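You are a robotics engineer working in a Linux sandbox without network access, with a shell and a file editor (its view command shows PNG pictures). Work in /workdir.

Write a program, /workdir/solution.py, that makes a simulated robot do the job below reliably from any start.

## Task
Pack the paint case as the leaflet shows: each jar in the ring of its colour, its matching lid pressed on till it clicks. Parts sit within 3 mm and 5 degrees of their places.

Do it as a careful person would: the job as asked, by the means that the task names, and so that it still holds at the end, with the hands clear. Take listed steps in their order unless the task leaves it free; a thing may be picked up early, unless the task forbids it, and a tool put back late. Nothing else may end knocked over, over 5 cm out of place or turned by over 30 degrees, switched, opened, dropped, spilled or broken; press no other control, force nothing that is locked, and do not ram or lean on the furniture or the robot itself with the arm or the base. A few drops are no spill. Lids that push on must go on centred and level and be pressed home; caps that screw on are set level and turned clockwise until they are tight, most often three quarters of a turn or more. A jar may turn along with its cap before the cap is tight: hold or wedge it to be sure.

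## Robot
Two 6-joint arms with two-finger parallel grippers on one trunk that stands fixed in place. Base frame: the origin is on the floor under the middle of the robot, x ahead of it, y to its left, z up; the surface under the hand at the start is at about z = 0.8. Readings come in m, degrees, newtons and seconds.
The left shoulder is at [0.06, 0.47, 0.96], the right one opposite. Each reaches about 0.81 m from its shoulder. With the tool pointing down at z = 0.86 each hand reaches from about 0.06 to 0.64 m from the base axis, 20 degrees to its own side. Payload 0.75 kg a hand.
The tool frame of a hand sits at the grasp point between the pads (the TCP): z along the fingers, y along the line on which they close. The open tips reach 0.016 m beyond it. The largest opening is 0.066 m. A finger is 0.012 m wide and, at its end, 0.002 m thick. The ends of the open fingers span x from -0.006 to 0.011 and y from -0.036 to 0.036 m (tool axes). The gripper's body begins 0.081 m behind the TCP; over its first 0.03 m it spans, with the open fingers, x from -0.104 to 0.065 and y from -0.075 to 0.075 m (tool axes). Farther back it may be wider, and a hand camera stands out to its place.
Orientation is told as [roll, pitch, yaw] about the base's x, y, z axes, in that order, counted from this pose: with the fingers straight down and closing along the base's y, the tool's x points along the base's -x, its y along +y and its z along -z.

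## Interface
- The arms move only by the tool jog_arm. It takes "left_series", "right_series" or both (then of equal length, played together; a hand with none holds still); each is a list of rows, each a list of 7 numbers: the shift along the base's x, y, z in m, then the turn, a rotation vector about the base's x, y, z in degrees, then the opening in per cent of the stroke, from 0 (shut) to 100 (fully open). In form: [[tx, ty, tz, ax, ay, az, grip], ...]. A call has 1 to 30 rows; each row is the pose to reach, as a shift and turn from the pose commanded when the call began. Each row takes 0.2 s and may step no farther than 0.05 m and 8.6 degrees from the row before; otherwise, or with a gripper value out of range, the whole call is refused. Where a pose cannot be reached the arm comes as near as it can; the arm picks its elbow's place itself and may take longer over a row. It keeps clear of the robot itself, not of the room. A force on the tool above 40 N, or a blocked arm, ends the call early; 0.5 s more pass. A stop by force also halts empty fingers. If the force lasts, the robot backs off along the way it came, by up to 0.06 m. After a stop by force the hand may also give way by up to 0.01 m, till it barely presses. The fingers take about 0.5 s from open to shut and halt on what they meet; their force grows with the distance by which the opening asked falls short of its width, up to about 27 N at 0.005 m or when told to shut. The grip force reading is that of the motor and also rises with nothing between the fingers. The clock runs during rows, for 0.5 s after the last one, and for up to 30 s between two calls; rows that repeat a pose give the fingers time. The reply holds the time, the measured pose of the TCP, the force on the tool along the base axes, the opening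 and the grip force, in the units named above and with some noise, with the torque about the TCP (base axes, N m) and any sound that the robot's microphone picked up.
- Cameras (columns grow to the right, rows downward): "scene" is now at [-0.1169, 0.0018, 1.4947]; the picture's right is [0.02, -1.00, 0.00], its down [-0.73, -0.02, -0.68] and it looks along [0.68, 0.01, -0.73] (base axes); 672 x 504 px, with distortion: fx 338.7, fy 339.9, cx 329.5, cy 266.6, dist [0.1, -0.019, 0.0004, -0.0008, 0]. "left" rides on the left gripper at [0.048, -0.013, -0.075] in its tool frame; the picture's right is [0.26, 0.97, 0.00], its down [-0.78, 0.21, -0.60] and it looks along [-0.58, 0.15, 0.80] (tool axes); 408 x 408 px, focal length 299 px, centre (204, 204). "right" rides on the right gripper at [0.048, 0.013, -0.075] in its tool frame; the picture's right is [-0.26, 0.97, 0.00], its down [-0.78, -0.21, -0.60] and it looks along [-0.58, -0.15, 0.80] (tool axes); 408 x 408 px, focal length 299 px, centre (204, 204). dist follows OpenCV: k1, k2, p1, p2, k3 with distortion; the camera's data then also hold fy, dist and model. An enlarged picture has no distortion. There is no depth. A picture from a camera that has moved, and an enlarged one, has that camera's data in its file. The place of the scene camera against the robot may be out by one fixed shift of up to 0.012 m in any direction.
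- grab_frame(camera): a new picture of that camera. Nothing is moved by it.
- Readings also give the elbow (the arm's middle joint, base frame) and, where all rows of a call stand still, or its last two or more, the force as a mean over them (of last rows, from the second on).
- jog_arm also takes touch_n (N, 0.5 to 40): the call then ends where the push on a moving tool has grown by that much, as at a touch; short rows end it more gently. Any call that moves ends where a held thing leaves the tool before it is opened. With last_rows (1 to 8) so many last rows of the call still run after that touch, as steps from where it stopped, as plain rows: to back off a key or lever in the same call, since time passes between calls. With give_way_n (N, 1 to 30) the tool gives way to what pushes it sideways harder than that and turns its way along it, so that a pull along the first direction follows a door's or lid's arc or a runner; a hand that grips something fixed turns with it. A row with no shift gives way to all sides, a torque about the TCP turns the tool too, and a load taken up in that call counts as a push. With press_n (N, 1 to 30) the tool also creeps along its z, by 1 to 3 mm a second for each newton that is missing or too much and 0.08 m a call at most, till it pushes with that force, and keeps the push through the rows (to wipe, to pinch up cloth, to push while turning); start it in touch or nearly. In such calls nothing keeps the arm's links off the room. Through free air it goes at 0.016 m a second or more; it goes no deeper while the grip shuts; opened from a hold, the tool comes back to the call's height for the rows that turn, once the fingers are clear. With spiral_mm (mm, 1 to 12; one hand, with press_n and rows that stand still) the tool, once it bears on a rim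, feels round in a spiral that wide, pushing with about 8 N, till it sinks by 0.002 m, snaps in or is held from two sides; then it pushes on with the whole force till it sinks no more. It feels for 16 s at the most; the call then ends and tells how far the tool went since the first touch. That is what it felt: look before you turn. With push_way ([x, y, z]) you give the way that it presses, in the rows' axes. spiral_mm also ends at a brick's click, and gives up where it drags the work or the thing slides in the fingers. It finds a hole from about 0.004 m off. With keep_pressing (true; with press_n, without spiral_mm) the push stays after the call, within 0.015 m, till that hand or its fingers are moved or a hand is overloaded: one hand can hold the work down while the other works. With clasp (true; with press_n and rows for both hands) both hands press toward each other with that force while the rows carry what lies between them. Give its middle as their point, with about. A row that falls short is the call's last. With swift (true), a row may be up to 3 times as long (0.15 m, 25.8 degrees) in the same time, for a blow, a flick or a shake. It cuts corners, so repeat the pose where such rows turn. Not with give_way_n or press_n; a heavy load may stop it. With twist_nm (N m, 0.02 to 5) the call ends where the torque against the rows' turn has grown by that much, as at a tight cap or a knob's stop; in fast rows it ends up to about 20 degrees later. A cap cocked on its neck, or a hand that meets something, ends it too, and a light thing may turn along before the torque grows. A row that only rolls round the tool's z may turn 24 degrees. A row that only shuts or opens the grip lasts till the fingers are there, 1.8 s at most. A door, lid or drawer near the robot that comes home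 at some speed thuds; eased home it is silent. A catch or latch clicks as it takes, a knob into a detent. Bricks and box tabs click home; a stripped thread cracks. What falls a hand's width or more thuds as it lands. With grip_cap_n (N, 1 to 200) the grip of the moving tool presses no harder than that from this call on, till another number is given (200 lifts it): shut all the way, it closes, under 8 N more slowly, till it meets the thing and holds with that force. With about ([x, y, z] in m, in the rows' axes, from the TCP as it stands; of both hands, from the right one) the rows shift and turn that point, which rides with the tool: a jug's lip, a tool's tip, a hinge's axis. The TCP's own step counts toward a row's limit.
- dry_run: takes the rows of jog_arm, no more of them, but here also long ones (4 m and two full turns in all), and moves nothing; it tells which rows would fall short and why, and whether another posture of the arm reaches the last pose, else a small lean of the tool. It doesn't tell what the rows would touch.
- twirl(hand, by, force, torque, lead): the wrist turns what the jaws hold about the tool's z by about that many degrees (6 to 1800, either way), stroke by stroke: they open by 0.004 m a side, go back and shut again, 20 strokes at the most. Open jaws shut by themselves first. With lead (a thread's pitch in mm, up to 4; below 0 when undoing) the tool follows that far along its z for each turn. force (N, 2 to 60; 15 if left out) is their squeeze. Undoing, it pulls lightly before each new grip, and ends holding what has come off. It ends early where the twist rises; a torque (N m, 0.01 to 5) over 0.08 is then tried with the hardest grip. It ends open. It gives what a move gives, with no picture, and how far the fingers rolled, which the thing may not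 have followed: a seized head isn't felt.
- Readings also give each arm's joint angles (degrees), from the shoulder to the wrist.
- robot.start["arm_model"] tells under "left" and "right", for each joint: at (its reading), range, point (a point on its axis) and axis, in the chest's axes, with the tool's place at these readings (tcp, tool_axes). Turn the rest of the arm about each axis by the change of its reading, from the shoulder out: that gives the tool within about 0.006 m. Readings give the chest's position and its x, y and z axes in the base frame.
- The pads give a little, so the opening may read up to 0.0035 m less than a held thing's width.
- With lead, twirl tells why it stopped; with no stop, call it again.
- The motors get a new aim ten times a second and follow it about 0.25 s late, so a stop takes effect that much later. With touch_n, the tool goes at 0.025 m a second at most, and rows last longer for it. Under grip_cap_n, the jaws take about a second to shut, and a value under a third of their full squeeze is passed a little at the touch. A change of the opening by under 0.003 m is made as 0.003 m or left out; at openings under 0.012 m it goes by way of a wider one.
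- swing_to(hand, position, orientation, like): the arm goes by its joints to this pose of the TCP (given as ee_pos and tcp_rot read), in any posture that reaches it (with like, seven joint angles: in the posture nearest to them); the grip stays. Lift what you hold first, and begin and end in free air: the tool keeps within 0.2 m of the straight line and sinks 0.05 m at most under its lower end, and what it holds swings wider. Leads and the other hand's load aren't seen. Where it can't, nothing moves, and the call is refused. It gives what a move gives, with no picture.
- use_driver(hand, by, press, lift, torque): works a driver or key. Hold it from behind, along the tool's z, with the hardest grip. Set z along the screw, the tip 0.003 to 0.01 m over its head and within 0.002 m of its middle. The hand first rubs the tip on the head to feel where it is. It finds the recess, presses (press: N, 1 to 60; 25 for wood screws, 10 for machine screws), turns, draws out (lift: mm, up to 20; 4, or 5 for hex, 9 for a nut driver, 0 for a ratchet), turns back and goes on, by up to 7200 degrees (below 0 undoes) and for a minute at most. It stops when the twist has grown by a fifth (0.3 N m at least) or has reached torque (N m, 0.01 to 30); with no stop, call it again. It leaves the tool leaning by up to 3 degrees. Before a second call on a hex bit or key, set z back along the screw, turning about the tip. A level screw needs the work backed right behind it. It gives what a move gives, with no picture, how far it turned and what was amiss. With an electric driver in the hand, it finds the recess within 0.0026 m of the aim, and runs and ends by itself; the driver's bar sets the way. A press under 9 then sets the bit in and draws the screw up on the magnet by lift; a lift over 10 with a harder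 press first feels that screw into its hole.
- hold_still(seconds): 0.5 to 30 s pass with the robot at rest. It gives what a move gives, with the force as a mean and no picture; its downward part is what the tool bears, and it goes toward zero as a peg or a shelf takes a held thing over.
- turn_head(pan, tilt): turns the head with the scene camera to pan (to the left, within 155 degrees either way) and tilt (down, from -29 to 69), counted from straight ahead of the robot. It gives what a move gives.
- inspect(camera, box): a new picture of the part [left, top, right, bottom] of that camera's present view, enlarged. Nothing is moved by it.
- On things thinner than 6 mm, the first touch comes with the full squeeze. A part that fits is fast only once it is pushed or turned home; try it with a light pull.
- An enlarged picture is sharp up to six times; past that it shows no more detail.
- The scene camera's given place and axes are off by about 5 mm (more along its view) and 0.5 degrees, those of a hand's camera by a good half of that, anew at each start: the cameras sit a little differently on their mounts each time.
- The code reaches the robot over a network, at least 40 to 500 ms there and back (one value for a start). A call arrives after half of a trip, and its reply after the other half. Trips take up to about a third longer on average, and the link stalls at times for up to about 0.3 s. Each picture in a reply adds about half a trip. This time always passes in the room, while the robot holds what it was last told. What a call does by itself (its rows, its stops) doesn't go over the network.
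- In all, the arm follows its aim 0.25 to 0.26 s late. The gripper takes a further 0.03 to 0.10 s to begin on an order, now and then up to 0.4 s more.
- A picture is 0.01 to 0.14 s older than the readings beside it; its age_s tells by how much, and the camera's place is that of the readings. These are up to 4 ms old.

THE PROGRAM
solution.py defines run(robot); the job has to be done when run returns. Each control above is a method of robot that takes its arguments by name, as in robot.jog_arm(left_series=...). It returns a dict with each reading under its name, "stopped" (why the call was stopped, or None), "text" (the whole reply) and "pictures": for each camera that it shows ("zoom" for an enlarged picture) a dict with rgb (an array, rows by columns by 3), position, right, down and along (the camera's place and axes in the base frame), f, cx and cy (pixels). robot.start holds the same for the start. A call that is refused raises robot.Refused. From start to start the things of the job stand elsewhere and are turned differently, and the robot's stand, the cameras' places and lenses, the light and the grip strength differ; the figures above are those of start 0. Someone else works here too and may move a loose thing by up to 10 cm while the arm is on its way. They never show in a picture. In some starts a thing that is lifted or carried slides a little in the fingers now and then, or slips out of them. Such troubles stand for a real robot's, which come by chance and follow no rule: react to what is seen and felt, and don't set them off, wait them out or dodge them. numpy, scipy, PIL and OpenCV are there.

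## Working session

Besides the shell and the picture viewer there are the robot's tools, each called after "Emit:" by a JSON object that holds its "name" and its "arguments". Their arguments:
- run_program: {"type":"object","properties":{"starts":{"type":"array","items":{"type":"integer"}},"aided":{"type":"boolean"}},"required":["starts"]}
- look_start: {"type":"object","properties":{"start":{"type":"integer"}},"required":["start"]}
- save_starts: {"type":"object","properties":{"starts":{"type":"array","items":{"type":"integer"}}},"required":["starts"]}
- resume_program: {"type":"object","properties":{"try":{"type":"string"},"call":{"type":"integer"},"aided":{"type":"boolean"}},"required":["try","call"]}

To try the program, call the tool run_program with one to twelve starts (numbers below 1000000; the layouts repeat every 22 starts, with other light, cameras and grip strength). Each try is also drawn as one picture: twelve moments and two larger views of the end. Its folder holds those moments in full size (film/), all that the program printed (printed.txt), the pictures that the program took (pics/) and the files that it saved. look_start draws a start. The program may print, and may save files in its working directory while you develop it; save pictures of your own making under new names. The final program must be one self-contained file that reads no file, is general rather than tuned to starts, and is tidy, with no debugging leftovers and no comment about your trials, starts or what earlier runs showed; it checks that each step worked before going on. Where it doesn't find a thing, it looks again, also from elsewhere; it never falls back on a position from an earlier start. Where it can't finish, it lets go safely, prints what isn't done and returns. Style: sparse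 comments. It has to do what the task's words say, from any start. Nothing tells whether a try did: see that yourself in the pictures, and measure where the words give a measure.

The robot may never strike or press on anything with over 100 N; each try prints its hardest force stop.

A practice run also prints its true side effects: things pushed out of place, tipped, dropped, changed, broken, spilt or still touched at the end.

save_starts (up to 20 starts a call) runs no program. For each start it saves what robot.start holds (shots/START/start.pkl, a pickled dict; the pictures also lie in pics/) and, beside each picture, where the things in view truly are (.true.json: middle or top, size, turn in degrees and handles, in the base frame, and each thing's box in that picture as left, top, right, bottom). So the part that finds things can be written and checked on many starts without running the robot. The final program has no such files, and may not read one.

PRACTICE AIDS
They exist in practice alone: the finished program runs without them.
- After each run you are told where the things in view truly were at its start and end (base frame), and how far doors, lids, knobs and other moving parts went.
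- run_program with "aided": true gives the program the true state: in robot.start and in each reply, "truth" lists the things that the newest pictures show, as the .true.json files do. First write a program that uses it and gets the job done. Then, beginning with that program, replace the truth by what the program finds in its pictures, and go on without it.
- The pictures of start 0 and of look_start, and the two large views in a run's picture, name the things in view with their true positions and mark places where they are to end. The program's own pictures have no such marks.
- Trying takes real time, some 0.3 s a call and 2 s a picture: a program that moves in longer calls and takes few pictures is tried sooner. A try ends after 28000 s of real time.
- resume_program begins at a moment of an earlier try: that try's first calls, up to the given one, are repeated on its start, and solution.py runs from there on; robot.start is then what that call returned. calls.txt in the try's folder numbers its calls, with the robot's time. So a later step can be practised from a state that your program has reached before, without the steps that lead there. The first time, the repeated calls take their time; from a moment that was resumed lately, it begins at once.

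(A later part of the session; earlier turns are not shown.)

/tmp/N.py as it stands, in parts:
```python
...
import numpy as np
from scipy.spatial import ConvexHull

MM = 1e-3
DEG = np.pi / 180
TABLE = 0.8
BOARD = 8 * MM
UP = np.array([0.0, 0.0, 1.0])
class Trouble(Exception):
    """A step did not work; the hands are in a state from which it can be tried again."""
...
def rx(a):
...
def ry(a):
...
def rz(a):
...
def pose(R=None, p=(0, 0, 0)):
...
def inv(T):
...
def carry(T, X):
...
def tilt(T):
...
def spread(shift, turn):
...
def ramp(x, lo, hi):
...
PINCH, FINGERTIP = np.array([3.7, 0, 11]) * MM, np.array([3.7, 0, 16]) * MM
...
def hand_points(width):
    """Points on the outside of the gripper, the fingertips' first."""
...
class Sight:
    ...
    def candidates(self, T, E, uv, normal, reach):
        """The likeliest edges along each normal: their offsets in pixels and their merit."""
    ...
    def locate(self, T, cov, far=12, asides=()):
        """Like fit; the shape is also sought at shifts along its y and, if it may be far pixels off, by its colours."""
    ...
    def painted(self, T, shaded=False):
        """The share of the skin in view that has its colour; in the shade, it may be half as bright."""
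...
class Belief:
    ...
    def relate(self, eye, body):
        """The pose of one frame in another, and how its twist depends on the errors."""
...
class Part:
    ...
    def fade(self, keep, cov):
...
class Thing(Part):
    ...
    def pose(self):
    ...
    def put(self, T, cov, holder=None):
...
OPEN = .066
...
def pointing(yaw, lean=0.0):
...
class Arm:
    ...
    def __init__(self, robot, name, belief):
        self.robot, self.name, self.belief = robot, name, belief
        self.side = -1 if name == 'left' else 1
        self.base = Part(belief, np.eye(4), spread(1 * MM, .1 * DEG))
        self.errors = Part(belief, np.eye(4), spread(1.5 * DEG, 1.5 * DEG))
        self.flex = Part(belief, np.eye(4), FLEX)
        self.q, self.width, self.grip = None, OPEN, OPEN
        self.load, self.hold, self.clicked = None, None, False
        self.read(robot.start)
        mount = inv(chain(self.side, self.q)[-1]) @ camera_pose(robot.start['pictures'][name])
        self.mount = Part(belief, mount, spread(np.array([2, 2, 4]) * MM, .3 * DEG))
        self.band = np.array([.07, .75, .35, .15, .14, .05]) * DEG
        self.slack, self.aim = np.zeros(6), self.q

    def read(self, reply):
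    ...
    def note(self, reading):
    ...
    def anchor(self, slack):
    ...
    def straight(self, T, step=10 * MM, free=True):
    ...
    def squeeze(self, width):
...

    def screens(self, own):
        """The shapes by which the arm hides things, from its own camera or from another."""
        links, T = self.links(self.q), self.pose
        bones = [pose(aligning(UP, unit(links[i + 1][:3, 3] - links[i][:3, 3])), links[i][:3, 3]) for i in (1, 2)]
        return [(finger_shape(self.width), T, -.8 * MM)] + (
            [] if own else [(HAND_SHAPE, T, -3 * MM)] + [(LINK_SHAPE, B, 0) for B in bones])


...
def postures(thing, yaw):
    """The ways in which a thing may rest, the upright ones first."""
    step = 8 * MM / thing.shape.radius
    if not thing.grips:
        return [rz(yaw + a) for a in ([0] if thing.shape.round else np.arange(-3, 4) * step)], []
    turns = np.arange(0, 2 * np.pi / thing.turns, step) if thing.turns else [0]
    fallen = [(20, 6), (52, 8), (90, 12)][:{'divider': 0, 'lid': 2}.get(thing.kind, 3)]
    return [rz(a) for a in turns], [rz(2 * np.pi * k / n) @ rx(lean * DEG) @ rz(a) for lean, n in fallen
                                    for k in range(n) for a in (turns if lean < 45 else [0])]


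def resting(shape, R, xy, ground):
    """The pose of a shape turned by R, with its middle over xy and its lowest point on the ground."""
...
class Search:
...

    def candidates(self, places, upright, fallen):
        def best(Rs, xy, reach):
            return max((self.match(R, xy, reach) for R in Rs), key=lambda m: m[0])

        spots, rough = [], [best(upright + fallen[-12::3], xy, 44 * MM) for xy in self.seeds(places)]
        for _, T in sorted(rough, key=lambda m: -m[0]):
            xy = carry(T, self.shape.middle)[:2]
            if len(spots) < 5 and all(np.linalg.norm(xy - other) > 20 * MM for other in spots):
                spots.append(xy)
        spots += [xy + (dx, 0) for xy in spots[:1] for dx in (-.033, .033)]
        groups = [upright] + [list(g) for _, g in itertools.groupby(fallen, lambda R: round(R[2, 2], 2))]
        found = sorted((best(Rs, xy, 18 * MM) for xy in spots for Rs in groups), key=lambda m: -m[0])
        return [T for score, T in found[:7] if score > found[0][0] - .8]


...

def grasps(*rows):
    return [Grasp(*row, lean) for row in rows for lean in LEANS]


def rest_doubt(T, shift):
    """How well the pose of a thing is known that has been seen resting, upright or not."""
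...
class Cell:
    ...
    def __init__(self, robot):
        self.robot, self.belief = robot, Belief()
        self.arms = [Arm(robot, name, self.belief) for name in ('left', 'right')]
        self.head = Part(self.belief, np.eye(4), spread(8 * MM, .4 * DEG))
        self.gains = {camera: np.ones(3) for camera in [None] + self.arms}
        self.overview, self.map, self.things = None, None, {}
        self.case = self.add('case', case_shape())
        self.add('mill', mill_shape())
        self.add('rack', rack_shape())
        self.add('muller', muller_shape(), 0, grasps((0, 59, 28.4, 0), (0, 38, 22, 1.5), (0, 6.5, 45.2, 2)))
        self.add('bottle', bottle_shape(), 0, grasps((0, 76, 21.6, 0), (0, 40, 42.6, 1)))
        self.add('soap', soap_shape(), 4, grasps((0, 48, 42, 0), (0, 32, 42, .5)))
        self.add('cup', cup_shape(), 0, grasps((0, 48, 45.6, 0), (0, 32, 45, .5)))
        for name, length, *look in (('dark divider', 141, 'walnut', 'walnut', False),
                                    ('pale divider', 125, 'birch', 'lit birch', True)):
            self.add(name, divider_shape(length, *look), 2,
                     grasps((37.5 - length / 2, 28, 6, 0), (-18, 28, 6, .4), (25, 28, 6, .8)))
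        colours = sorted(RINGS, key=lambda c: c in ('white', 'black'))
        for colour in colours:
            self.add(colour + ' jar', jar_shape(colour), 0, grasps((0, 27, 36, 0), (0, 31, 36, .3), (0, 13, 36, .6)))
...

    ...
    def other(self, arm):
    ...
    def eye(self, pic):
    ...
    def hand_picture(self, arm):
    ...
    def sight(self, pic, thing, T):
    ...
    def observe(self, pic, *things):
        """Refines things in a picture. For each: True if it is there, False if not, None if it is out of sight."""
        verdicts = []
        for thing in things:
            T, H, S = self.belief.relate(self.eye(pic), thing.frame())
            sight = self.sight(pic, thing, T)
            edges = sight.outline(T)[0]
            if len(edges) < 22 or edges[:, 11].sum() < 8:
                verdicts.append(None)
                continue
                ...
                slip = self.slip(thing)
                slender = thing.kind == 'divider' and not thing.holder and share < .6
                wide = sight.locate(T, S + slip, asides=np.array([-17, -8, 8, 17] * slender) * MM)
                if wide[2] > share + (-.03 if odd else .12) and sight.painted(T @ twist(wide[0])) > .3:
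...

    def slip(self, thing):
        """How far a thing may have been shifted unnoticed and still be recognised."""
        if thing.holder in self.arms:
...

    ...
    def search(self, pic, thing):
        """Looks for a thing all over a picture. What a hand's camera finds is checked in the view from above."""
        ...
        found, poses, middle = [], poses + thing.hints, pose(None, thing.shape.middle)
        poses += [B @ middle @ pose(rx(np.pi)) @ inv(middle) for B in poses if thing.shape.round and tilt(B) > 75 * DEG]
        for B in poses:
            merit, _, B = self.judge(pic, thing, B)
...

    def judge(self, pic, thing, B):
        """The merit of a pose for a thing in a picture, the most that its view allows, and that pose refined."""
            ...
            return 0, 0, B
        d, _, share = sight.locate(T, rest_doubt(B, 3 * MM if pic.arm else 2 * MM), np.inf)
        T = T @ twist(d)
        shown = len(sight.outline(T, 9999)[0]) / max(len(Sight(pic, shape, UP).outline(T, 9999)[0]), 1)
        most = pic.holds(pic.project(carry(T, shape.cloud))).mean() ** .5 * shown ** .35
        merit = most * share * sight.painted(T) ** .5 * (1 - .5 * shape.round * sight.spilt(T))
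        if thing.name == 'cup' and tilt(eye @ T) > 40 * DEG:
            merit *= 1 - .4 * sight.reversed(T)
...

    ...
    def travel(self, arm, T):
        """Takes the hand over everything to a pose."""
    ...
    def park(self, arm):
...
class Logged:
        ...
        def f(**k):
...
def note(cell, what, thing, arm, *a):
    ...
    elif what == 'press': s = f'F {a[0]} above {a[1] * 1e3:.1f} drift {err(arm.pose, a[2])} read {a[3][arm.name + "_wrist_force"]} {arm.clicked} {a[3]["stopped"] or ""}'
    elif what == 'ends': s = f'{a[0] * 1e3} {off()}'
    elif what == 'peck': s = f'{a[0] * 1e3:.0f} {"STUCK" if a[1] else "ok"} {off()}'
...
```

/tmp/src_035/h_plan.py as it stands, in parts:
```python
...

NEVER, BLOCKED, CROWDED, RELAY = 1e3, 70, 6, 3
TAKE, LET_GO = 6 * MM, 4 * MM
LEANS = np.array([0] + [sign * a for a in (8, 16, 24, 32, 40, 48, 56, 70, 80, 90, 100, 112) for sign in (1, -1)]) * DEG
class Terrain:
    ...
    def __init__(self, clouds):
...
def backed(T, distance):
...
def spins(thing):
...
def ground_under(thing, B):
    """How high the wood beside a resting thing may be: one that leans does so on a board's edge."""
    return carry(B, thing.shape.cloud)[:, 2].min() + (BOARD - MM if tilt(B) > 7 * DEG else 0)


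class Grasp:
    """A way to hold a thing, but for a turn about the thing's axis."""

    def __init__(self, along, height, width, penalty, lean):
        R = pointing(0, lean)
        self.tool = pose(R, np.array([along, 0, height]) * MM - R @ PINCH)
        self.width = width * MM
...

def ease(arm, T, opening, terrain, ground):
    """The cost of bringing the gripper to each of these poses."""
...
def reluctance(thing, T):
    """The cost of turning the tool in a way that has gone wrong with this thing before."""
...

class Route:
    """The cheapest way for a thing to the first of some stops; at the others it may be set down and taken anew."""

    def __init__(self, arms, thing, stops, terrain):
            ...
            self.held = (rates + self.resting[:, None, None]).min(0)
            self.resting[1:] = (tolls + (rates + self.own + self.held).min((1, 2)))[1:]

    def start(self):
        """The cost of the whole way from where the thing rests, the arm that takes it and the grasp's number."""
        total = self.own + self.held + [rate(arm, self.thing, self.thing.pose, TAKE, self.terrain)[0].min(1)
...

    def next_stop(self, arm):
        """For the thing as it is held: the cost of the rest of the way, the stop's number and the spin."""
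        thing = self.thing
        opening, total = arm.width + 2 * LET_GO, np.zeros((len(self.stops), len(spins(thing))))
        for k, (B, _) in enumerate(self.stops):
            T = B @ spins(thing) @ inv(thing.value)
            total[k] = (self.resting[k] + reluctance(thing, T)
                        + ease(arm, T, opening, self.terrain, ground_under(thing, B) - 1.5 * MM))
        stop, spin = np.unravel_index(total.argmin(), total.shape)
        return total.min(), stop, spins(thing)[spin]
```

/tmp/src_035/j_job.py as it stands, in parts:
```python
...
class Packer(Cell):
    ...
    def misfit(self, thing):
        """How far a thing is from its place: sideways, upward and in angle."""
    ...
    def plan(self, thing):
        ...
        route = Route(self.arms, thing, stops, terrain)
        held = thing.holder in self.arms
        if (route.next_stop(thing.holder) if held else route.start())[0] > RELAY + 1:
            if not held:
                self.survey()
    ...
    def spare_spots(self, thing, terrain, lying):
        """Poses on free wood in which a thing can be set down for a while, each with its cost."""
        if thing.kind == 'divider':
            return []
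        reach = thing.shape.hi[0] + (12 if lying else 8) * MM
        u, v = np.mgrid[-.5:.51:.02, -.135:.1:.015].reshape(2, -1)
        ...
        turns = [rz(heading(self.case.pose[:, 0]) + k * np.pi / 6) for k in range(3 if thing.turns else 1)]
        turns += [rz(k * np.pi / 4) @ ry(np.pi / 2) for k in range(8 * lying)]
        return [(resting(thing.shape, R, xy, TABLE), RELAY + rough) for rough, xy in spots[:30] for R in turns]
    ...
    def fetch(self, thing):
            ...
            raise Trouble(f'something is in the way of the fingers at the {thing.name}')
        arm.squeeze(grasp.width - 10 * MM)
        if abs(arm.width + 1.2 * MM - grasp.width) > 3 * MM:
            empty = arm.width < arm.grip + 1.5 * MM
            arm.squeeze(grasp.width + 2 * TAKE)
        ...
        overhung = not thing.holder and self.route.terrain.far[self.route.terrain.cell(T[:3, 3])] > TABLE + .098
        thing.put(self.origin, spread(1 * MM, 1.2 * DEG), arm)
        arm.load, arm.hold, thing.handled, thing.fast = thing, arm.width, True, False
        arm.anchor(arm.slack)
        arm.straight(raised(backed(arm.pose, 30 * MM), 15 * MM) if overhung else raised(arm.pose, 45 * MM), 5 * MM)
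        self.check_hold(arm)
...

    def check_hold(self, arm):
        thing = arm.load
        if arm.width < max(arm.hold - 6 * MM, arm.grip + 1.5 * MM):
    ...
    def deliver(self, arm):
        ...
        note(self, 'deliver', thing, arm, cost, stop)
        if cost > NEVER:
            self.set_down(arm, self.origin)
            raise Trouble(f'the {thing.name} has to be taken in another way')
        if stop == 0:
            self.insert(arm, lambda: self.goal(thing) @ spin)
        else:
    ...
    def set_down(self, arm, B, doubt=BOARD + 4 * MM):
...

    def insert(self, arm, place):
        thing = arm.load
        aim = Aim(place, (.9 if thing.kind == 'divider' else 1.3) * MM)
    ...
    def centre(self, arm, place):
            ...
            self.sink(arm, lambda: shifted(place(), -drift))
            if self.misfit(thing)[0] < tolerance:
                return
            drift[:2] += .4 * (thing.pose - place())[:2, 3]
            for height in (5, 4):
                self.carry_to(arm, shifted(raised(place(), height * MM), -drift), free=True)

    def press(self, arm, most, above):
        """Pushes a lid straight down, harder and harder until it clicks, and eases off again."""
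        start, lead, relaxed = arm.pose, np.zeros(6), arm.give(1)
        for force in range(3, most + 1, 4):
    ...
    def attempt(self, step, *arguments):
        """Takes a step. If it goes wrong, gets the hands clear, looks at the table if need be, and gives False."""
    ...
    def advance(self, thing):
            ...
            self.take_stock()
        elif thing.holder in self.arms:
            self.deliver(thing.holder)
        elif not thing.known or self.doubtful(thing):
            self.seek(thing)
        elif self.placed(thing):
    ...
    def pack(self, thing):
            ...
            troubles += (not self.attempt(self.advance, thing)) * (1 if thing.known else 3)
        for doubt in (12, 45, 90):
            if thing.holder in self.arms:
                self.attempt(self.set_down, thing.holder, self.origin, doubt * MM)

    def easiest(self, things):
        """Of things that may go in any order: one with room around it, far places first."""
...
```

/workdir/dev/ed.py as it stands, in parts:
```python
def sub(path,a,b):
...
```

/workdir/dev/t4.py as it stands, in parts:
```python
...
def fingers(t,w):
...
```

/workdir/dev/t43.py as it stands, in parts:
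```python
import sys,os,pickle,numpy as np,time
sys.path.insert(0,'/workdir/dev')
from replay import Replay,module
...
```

View /tmp/m.jpg

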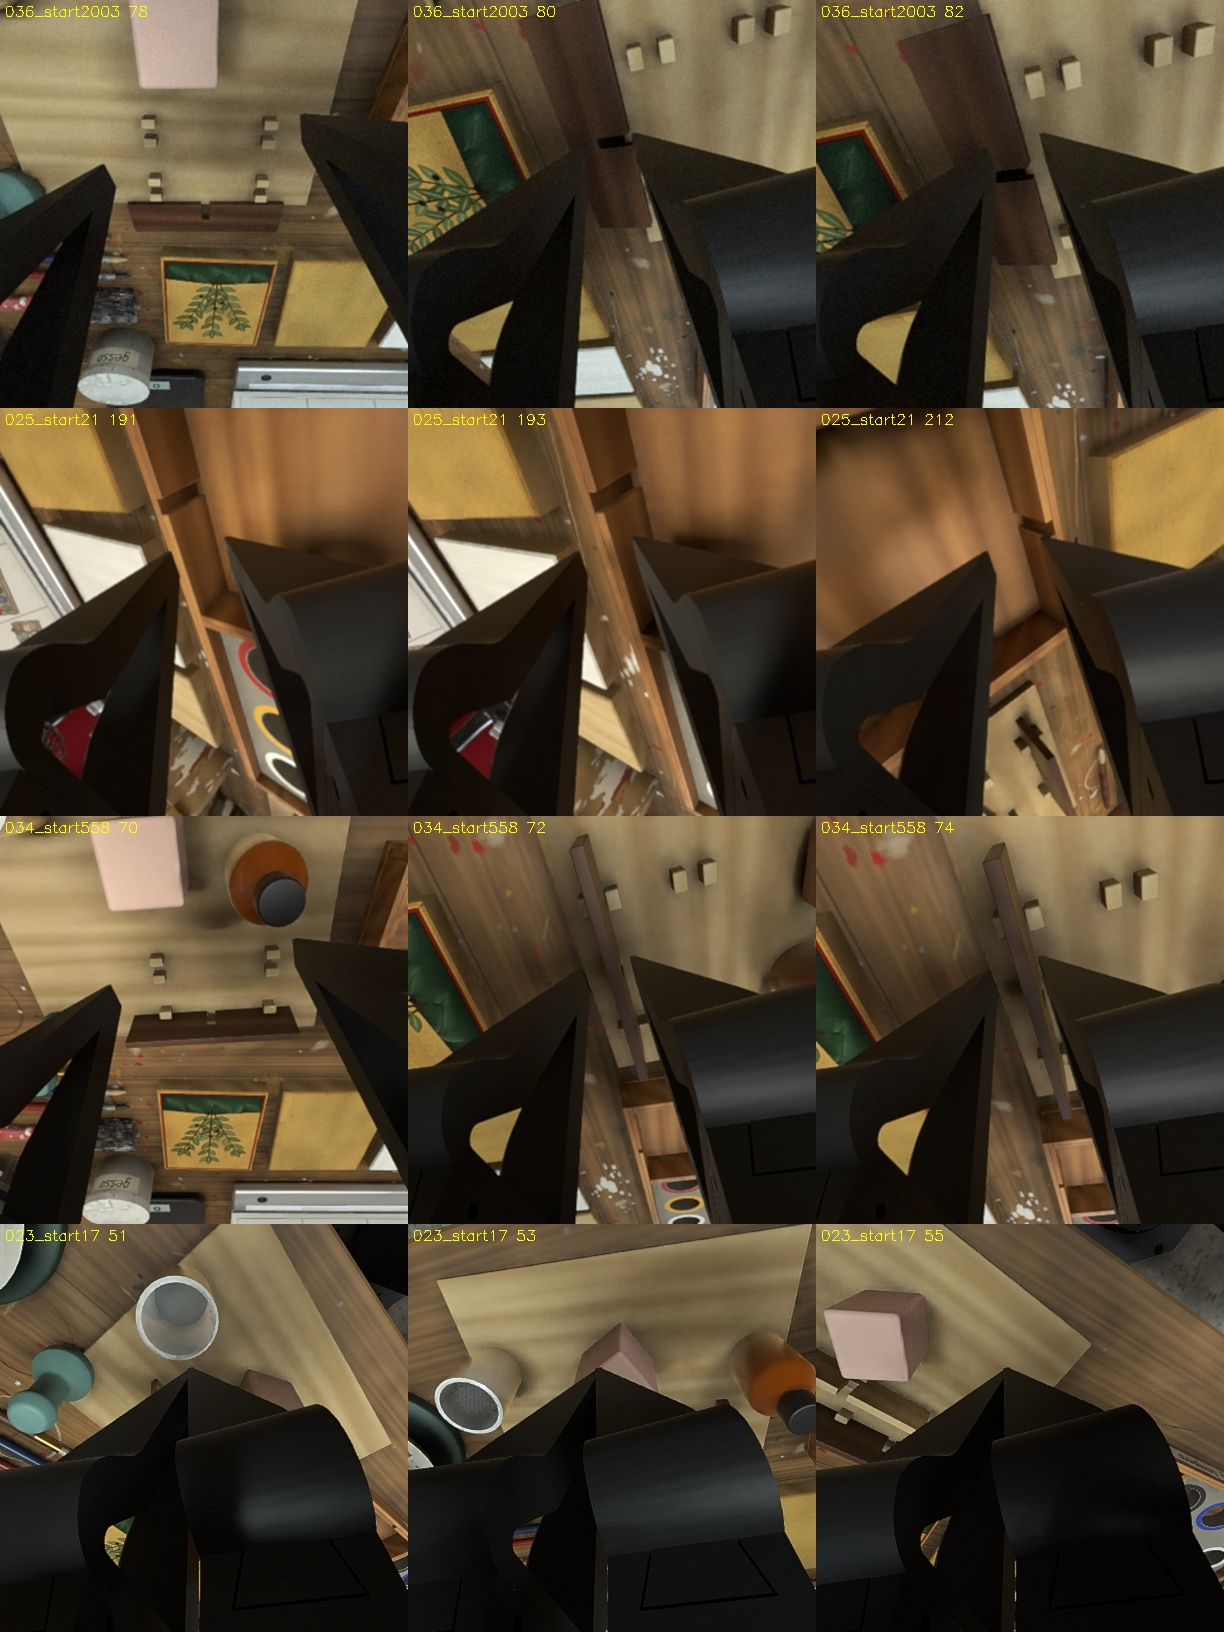

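```bash
cd /workdir; cat > /tmp/e3.py <<'EOF'
import sys; sys.path.insert(0,'/workdir/dev')
from ed import sub
# ---- finding
sub('g','''    """The ways in which a thing may rest, the upright ones first."""
    step = 8 * MM / thing.shape.radius
    if not thing.grips:
        return [rz(yaw + a) for a in ([0] if thing.shape.round else np.arange(-3, 4) * step)], []
    turns = np.arange(0, 2 * np.pi / thing.turns, step) if thing.turns else [0]
    fallen = [(20, 6), (52, 8), (90, 12)][:{'divider': 0, 'lid': 2}.get(thing.kind, 3)]
    return [rz(a) for a in turns], [rz(2 * np.pi * k / n) @ rx(lean * DEG) @ rz(a) for lean, n in fallen
                                    for k in range(n) for a in (turns if lean < 45 else [0])]
''','''    """The ways in which a thing may rest, in groups of equal lean; the first group is for a rough search."""
    step = 8 * MM / thing.shape.radius
    if not thing.grips:
        return 2 * [[rz(yaw + a) for a in ([0] if thing.shape.round else np.arange(-3, 4) * step)]]
    turns = np.arange(0, 2 * np.pi / thing.turns, step) if thing.turns else [0]
    upright = [rz(a) for a in turns]
    if thing.kind == 'divider':
        fallen = [[R @ rx(sign * lean * DEG) for sign in (1, -1) for R in upright]
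                  for lean in (25, 50, 72, 90) if thing.last is not None]
        return [upright + [R for group in fallen[-1:] for R in group[:len(upright)]], upright] + fallen
    fallen = [[rz(2 * np.pi * k / n) @ rx(lean * DEG) @ R for k in range(n) for R in (upright if lean < 45 else [rz(0)])]
              for lean, n in [(20, 6), (52, 8), (90, 12)][:2 if thing.kind == 'lid' else 3]]
    return [upright + sum(fallen, [])[-12::3], upright] + fallen
''')
sub('g','def candidates(self, places, upright, fallen):','def candidates(self, places, few, *groups):')
sub('g','[best(upright + fallen[-12::3], xy, 44 * MM)','[best(few, xy, 44 * MM)')
sub('g','''        groups = [upright] + [list(g) for _, g in itertools.groupby(fallen, lambda R: round(R[2, 2], 2))]
''','')
sub('i','''        poses += [B @ middle @ pose(rx(np.pi)) @ inv(middle) for B in poses if thing.shape.round and tilt(B) > 75 * DEG]
''','''        poses += [B @ middle @ pose(rx(np.pi)) @ inv(middle) for B in poses if tilt(B) > 65 * DEG]
''')
# ---- grasps
sub('i','''def grasps(*rows):
    return [Grasp(*row, lean) for row in rows for lean in LEANS]
''','''def grasps(*rows, frame=pose()):
    return [Grasp(*row, lean, frame) for row in rows for lean in LEANS]
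''')
sub('i','''        for name, length, *look in (('dark''','''        edgewise = [g for side in (-1, 1) for g in grasps((22, 3.4, 40, 3), (-22, 3.4, 40, 3), (45, 4.4, 40, 3.5),
                                                          frame=pose(rx(side * np.pi / 2), UP * 20 * MM))]
        for name, length, *look in (('dark''')
sub('i','(25, 28, 6, .8)))','(25, 28, 6, .8)) + edgewise)')
sub('h','''    def __init__(self, along, height, width, penalty, lean):
        R = pointing(0, lean)
        self.tool = pose(''','''    def __init__(self, along, height, width, penalty, lean, frame):
        R = pointing(0, lean)
        self.tool = frame @ pose(''')
sub('h','''    return carry(B, thing.shape.cloud)[:, 2].min() + (BOARD - MM if tilt(B) > 7 * DEG else 0)
''','''    lowest = carry(B, thing.shape.cloud)[:, 2].min()
    return lowest - 2 * MM if thing.kind == 'divider' else lowest + (BOARD - MM) * (tilt(B) > 7 * DEG)
''')
sub('h','NEVER, BLOCKED, CROWDED, RELAY = 1e3, 70, 6, 3','NEVER, BLOCKED, HANDOVER, CROWDED, RELAY = 1e3, 70, 8, 6, 3')
sub('h','''class Route:
''','''def best_stop(arm, stops, terrain):
    """Of some poses with their tolls, the cheapest for the thing as it is held: its cost, number and spin."""
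    thing = arm.load
    opening, total = arm.width + 2 * LET_GO, np.zeros((len(stops), len(spins(thing))))
    for k, (B, toll) in enumerate(stops):
        T = B @ spins(thing) @ inv(thing.value)
        total[k] = toll + reluctance(thing, T) + ease(arm, T, opening, terrain, ground_under(thing, B) - 1.5 * MM)
    stop, spin = np.unravel_index(total.argmin(), total.shape)
    return total.min(), stop, spins(thing)[spin]


class Route:
''')
sub('h','''            self.resting[1:] = (tolls + (rates + self.own + self.held).min((1, 2)))[1:]
''','''            self.resting[1:] = (tolls + (rates + self.own + self.held).min((1, 2)))[1:]
        self.by_hand = (self.own + self.held).min() + HANDOVER if thing.kind == 'divider' else np.inf
        self.held = np.minimum(self.held, self.by_hand)
''')
s=open('/workdir/src/h_plan.py').read(); i=s.index('    def next_stop(self, arm):')
s=s[:i]+'''    def next_stop(self, arm):
        return best_stop(arm, [(B, rest) for (B, _), rest in zip(self.stops, self.resting)], self.terrain)

    def meeting(self, giver, taker):
        """A pose in the air at which the thing can change hands, and the taker's tool in the thing's frame."""
        thing, hold = self.thing, inv(self.thing.value)
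        places = np.array([pose(rz(yaw * DEG) @ ry(pitch * DEG) @ rx(roll * DEG), (x, y, TABLE + .19))
                           for yaw in range(0, 360, 15) for pitch in (-15, 0, 15) for roll in (-45, -25, 0, 25, 45)
                           for x in (.32, .4) for y in (-.05, .05)])
        giving = ease(giver, places @ hold, OPEN, self.terrain, TABLE + .1)
        places, giving = places[giving < CROWDED], giving[giving < CROWDED]
        hand, found = KDTree(carry(hold, hand_points(giver.width + 2 * TAKE))), []
        for grasp, onward in zip(thing.grips, self.own + self.held[self.arms.index(taker)]):
            for tool in spins(thing) @ grasp.tool:
                clear = hand.query(carry(tool, hand_points(PASSING)))[0].min()
                if clear > 24 * MM and grasp.width < PASSING:
                    costs = (giving + ease(taker, places @ tool, PASSING, self.terrain, TABLE + .1)
                             + reluctance(thing, places @ tool) + onward + 2 * ramp(clear, 45 * MM, 24 * MM))
                    found += [(costs[k], places[k], tool) for k in np.argsort(costs)[:1] if costs[k] < BLOCKED]
        if not found:
            raise Trouble(f'the {thing.name} cannot be handed over')
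        return min(found, key=lambda f: f[0])[1:]
'''
open('/workdir/src/h_plan.py','w').write(s)
sub('h','TAKE, LET_GO = 6 * MM, 4 * MM','TAKE, LET_GO, PASSING = 6 * MM, 4 * MM, 28 * MM')
sub('a','from scipy.spatial import ConvexHull','from scipy.spatial import ConvexHull, KDTree')
# ---- swinging
sub('i','''        for thing in things:
            T, H, S = self.belief.relate(self.eye(pic), thing.frame())
''','''        for thing in things:
            if pic.arm and thing.holder is pic.arm:
                self.check_swing(pic, thing)
            T, H, S = self.belief.relate(self.eye(pic), thing.frame())
''')
sub('i','''                slender = thing.kind == 'divider' and not thing.holder and share < .6
''','''                slender = thing.kind == 'divider' and share < .6 and not (thing.holder and thing.holder is pic.arm)
''')
sub('i','''    def slip(self, thing):
''','''    def check_swing(self, pic, thing):
        """Notices if a held thing has swung far round between the fingers."""
        held, pinch, found = thing.value, pose(None, PINCH), []
        for angle in np.r_[0, np.arange(-100, 101, 20)] * DEG:
            thing.value = pinch @ pose(ry(angle)) @ inv(pinch) @ held
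            found.append(self.judge(pic, thing, thing.pose))
            if found[0][0] > .5 * found[0][1]:
                break
        thing.value = held
        merit, most, B = max(found, key=lambda f: f[0])
        note(self, 'swing', thing, pic.arm, found)
        if merit > max(found[0][0] + .15, .55 * most):
            thing.value = inv(pic.arm.pose) @ B
            thing.fade(0, self.slip(thing) * .5 ** 2)

    def slip(self, thing):
''')
sub('i','''        d, _, share = sight.locate(T, rest_doubt(B, 3 * MM if pic.arm else 2 * MM), np.inf)
''','''        held = thing.holder in self.arms
        d, _, share = sight.locate(T, self.slip(thing) if held else rest_doubt(B, (3 if pic.arm else 2) * MM), np.inf)
''')
sub('i','merit = most * share * sight.painted(T) ** .5','merit = most * share * sight.painted(T, held) ** .5')
sub('i',"if thing.name == 'cup' and tilt(eye @ T) > 40 * DEG:","if thing.name == 'cup' and tilt(eye @ T) > 40 * DEG and not held:")
# ---- job
sub('j','''        if (route.next_stop(thing.holder) if held else route.start())[0] > RELAY + 1:
''','''        if thing.kind != 'divider' and (route.next_stop(thing.holder) if held else route.start())[0] > RELAY + 1:
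''')
sub('j','''        if thing.kind == 'divider':
            return []
''','')
sub('j','rz(k * np.pi / 4) @ ry(np.pi / 2) for k','rz(k * np.pi / 4) @ rx(np.pi / 2) for k')
sub('j','''        if abs(arm.width + 1.2 * MM - grasp.width) > 3 * MM:
''','''        if not arm.grips(grasp.width):
''')
sub('f','''    def screens(self, own):''','''    def grips(self, width):
        """Shuts the fingers on a thing of this width and tells if they have met one."""
        self.squeeze(width - 10 * MM)
        return abs(self.width + 1.2 * MM - width) <= 3 * MM

    def screens(self, own):''')
sub('j','''        arm.squeeze(grasp.width - 10 * MM)
''','')
sub('j','''        thing.put(self.origin, spread(1 * MM, 1.2 * DEG), arm)
        arm.load, arm.hold, thing.handled, thing.fast = thing, arm.width, True, False
        arm.anchor(arm.slack)
''','''        self.take(arm, thing, self.origin)
''')
sub('j','''    def check_hold(self, arm):
''','''    def take(self, arm, thing, B):
        thing.put(B, spread(1 * MM, 1.2 * DEG), arm)
        thing.handled, thing.fast = True, False
        arm.load, arm.hold, arm.tries = thing, arm.width, 0
        arm.anchor(arm.slack)

    def hand_over(self, giver):
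        """Passes a divider to the other hand, which takes it by its faces."""
        thing, taker = giver.load, self.other(giver)
        B, tool = self.route.meeting(giver, taker)
        note(self, 'meeting', thing, giver, B, tool)
        self.travel(giver, B @ inv(thing.value))
        self.check_hold(giver)
        taker.grip = PASSING
        self.travel(taker, backed(thing.pose @ tool, 60 * MM))
        try:
            for short in (30, 15, 0):
                if not self.observe(self.hand_picture(taker), thing)[0]:
                    raise Trouble(f'the {taker.name} camera does not show the {thing.name}')
                taker.straight(backed(thing.pose @ tool, short * MM), 5 * MM)
            if not taker.grips(2 * thing.shape.hi[1]):
                raise Trouble(f'the {taker.name} hand has missed the {thing.name}')
            giver.load = None
            self.take(taker, thing, taker.pose @ inv(tool))
        finally:
            thing.shunned += [taker.pose] * (not taker.load)
            empty = giver if taker.load else taker
            empty.squeeze(empty.width + 3 * TAKE)
            empty.anchor(empty.slack)
            empty.straight(backed(empty.pose, 60 * MM), 6 * MM)
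            self.park(empty)
        self.check_hold(taker)
        thing.fade(1, self.slip(thing) * .3 ** 2)
        self.observe(self.hand_picture(taker), thing)

    def check_hold(self, arm):
''')
sub('f','self.load, self.hold, self.clicked = None, None, False','self.load, self.hold, self.tries, self.clicked = None, None, 0, False')
sub('j','''        if cost > NEVER:
            self.set_down(arm, self.origin)
            raise Trouble(f'the {thing.name} has to be taken in another way')
        if stop == 0:
''','''        arm.tries += 1
        if cost > self.route.by_hand:
            self.hand_over(arm)
        elif cost > NEVER or arm.tries > 3 and thing.kind != 'divider':
            self.put_aside(arm)
            raise Trouble(f'the {thing.name} has to be taken in another way')
        elif stop == 0:
''')
sub('j','''    def insert(self, arm, place):
''','''    def put_aside(self, arm):
        """Sets the held thing down on free wood or where it came from, even if it hangs lower than it seems to."""
        thing, terrain = arm.load, self.terrain()
        stops = [(self.origin, RELAY + 1)] + self.spare_spots(thing, terrain, True)
        cost, stop, spin = best_stop(arm, stops, terrain)
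        for doubt in (12, 45, 90):
            if arm.load and cost < NEVER:
                self.attempt(self.set_down, arm, stops[stop][0] @ spin, doubt * MM)

    def insert(self, arm, place):
''')
sub('j','''        for doubt in (12, 45, 90):
            if thing.holder in self.arms:
                self.attempt(self.set_down, thing.holder, self.origin, doubt * MM)

    def easiest''','''        if thing.holder in self.arms:
            self.attempt(self.put_aside, thing.holder)

    def easiest''')
sub('j','''            if self.misfit(thing)[0] < tolerance:
                return
            drift[:2] += .4 * (thing.pose - place())[:2, 3]
''','''            drift[:2] += .4 * (thing.pose - place())[:2, 3]
            thing.fade(1, self.slip(thing) * .3 ** 2)
            self.observe(self.hand_picture(arm), thing)
            note(self, 'foot', thing, arm)
            if np.hypot(*(thing.pose - place())[:2, 3]) < tolerance:
                return
''')
EOF
python3 /tmp/e3.py; python3 - <<'EOF'
import re
p='/workdir/dev/hook.py'; s=open(p).read()
s=s.replace("""    elif what == 'ends':""","""    elif what == 'swing':
        if len(a[0]) == 1: return
        s = ' '.join(f'{m:.2f}/{w:.2f}' for m, w, _ in a[0])
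    elif what == 'meeting': s = f'{arm.name} at {a[0][:3, 3]} up {a[0][:3, 2]} long {a[0][:3, 0]} giver z {(a[0] @ inv(thing.value))[:3, 2]} taker z {(a[0] @ a[1])[:3, 2]} pinch {carry(a[1], PINCH) * 1e3}'
    elif what == 'ends':""")
open(p,'w').write(s)
EOF
./build.sh final; python3 dev/unused.py;  ./build.sh opt.py; cp solution.py /tmp/N.py; grep -n "def set_down" -A3 src/j_job.py
```

```text
unused def run
stored never loaded set()
undefined {'KDTree'}
long [1027] lines 2199
332:    def set_down(self, arm, B, doubt=BOARD + 4 * MM):
333-        thing = arm.load
334-        self.travel(arm, raised(B, doubt + 18 * MM) @ inv(thing.value))
335-        self.check_hold(arm)
```

```bash
cd /workdir; ls; ls src dev; wc -l src/*; cat dev/unused.py; cat build.sh; head -20 src/a_geom.py
```

```text
build.sh
dev
pics
runs
shots
solution.py
src
start0
dev:
at.py
base0.py
bias.py
colours.pkl
conv.py
dbg.py
drop.py
ds.py
ed.py
endpic.py
fr.py
held
hook.py
kin0.py
lg.sh
lib.py
meas1.py
meas2.py
meas3.py
meas4.py
meas5.py
mem.py
mont.py
mos0.py
mp.py
opt.py
pan
rd.py
refine.py
replay.py
rp.sh
sh.py
slips.py
snaps.py
survey.py
t1.py
t10.py
t11.py
t12.py
t13.py
t14.py
t15.py
t16.py
t17.py
t18.py
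t2.py
t20.py
t21.py
t22.py
t23.py
t24.py
t25.py
t26.py
t27.py
t28.py
t29.py
t3.py
t30.py
t31.py
t32.py
t33.py
t34.py
t35.py
t36.py
t37.py
t38.py
t39.py
t4.py
t40.py
t41.py
t42.py
t43.py
t44.py
t45.py
t46.py
t5.py
t6.py
t7.py
t8.py
t9.py
tall.sh
tb.py
td.py
tr.py
unused.py
util.py
x1.py
x2.py
x3.py

src:
a_geom.py
b_shapes.py
c_models.py
d_vision.py
e_belief.py
f_arm.py
g_find.py
h_plan.py
i_cell.py
j_job.py
   124 src/a_geom.py
   182 src/b_shapes.py
   158 src/c_models.py
   273 src/d_vision.py
    90 src/e_belief.py
   167 src/f_arm.py
    97 src/g_find.py
   167 src/h_plan.py
   339 src/i_cell.py
   618 src/j_job.py
  2215 total
import ast,sys,re,collections
src=open('/workdir/solution.py').read(); t=ast.parse(src)
words=collections.Counter(re.findall(r'[A-Za-z_]\w*',src))
for n in ast.walk(t):
    if isinstance(n,(ast.FunctionDef,ast.ClassDef)) and words[n.name]<2: print('unused def',n.name)
    if isinstance(n,ast.Attribute) and isinstance(n.ctx,ast.Store) and words[n.attr]<2: print('unused attr',n.attr)
    if isinstance(n,ast.FunctionDef):
        st={x.id for x in ast.walk(n) if isinstance(x,ast.Name) and isinstance(x.ctx,ast.Store)}|{a.arg for a in n.args.args}
        ld={x.id for x in ast.walk(n) if isinstance(x,ast.Name) and isinstance(x.ctx,ast.Load)}
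        for v in st-ld-{'_','self'}: print('unused local',n.name,v)
glob={x.id for n in t.body if isinstance(n,ast.Assign) for x in ast.walk(n) if isinstance(x,ast.Name) and isinstance(x.ctx,ast.Store)}
for v in glob:
    if words[v]<2: print('unused const',v)
loads={n.attr for n in ast.walk(t) if isinstance(n,ast.Attribute) and isinstance(n.ctx,ast.Load)}
print('stored never loaded',{n.attr for n in ast.walk(t) if isinstance(n,ast.Attribute) and isinstance(n.ctx,ast.Store)}-loads)
import builtins
defined={n.name for n in ast.walk(t) if isinstance(n,(ast.FunctionDef,ast.ClassDef))}|{x.id for x in ast.walk(t) if isinstance(x,ast.Name) and isinstance(x.ctx,ast.Store)}|{a.arg for a in ast.walk(t) if isinstance(a,ast.arg)}|set(dir(builtins))|{'np','cv2','copy','functools','itertools','ConvexHull','trouble'}
print('undefined',{x.id for x in ast.walk(t) if isinstance(x,ast.Name)}-defined)
print('long',[i+1 for i,l in enumerate(src.split('\n')) if len(l)>120], 'lines',src.count('\n'))
#!/bin/bash
# ./build.sh            -> dev/lib.py only;  ./build.sh final -> clean solution.py;  ./build.sh a.py b.py -> solution.py with dev hooks
cd /workdir; cat src/[a-z]_*.py > dev/lib.py
if [ "$1" = final ]; then grep -v -E "^\s+(trace|trace_search|note)\(self, " dev/lib.py > solution.py; elif [ -n "$1" ]; then (cd dev; cat lib.py hook.py "$@") > solution.py; fi
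"""Packs the paint case: two dividers, four tools, six jars and their lids."""
import copy
import functools
import itertools

import cv2
import numpy as np
from scipy.spatial import ConvexHull, KDTree

MM = 1e-3
DEG = np.pi / 180
TABLE = 0.8
BOARD = 8 * MM
UP = np.array([0.0, 0.0, 1.0])


class Trouble(Exception):
    """A step did not work; the hands are in a state from which it can be tried again."""
```

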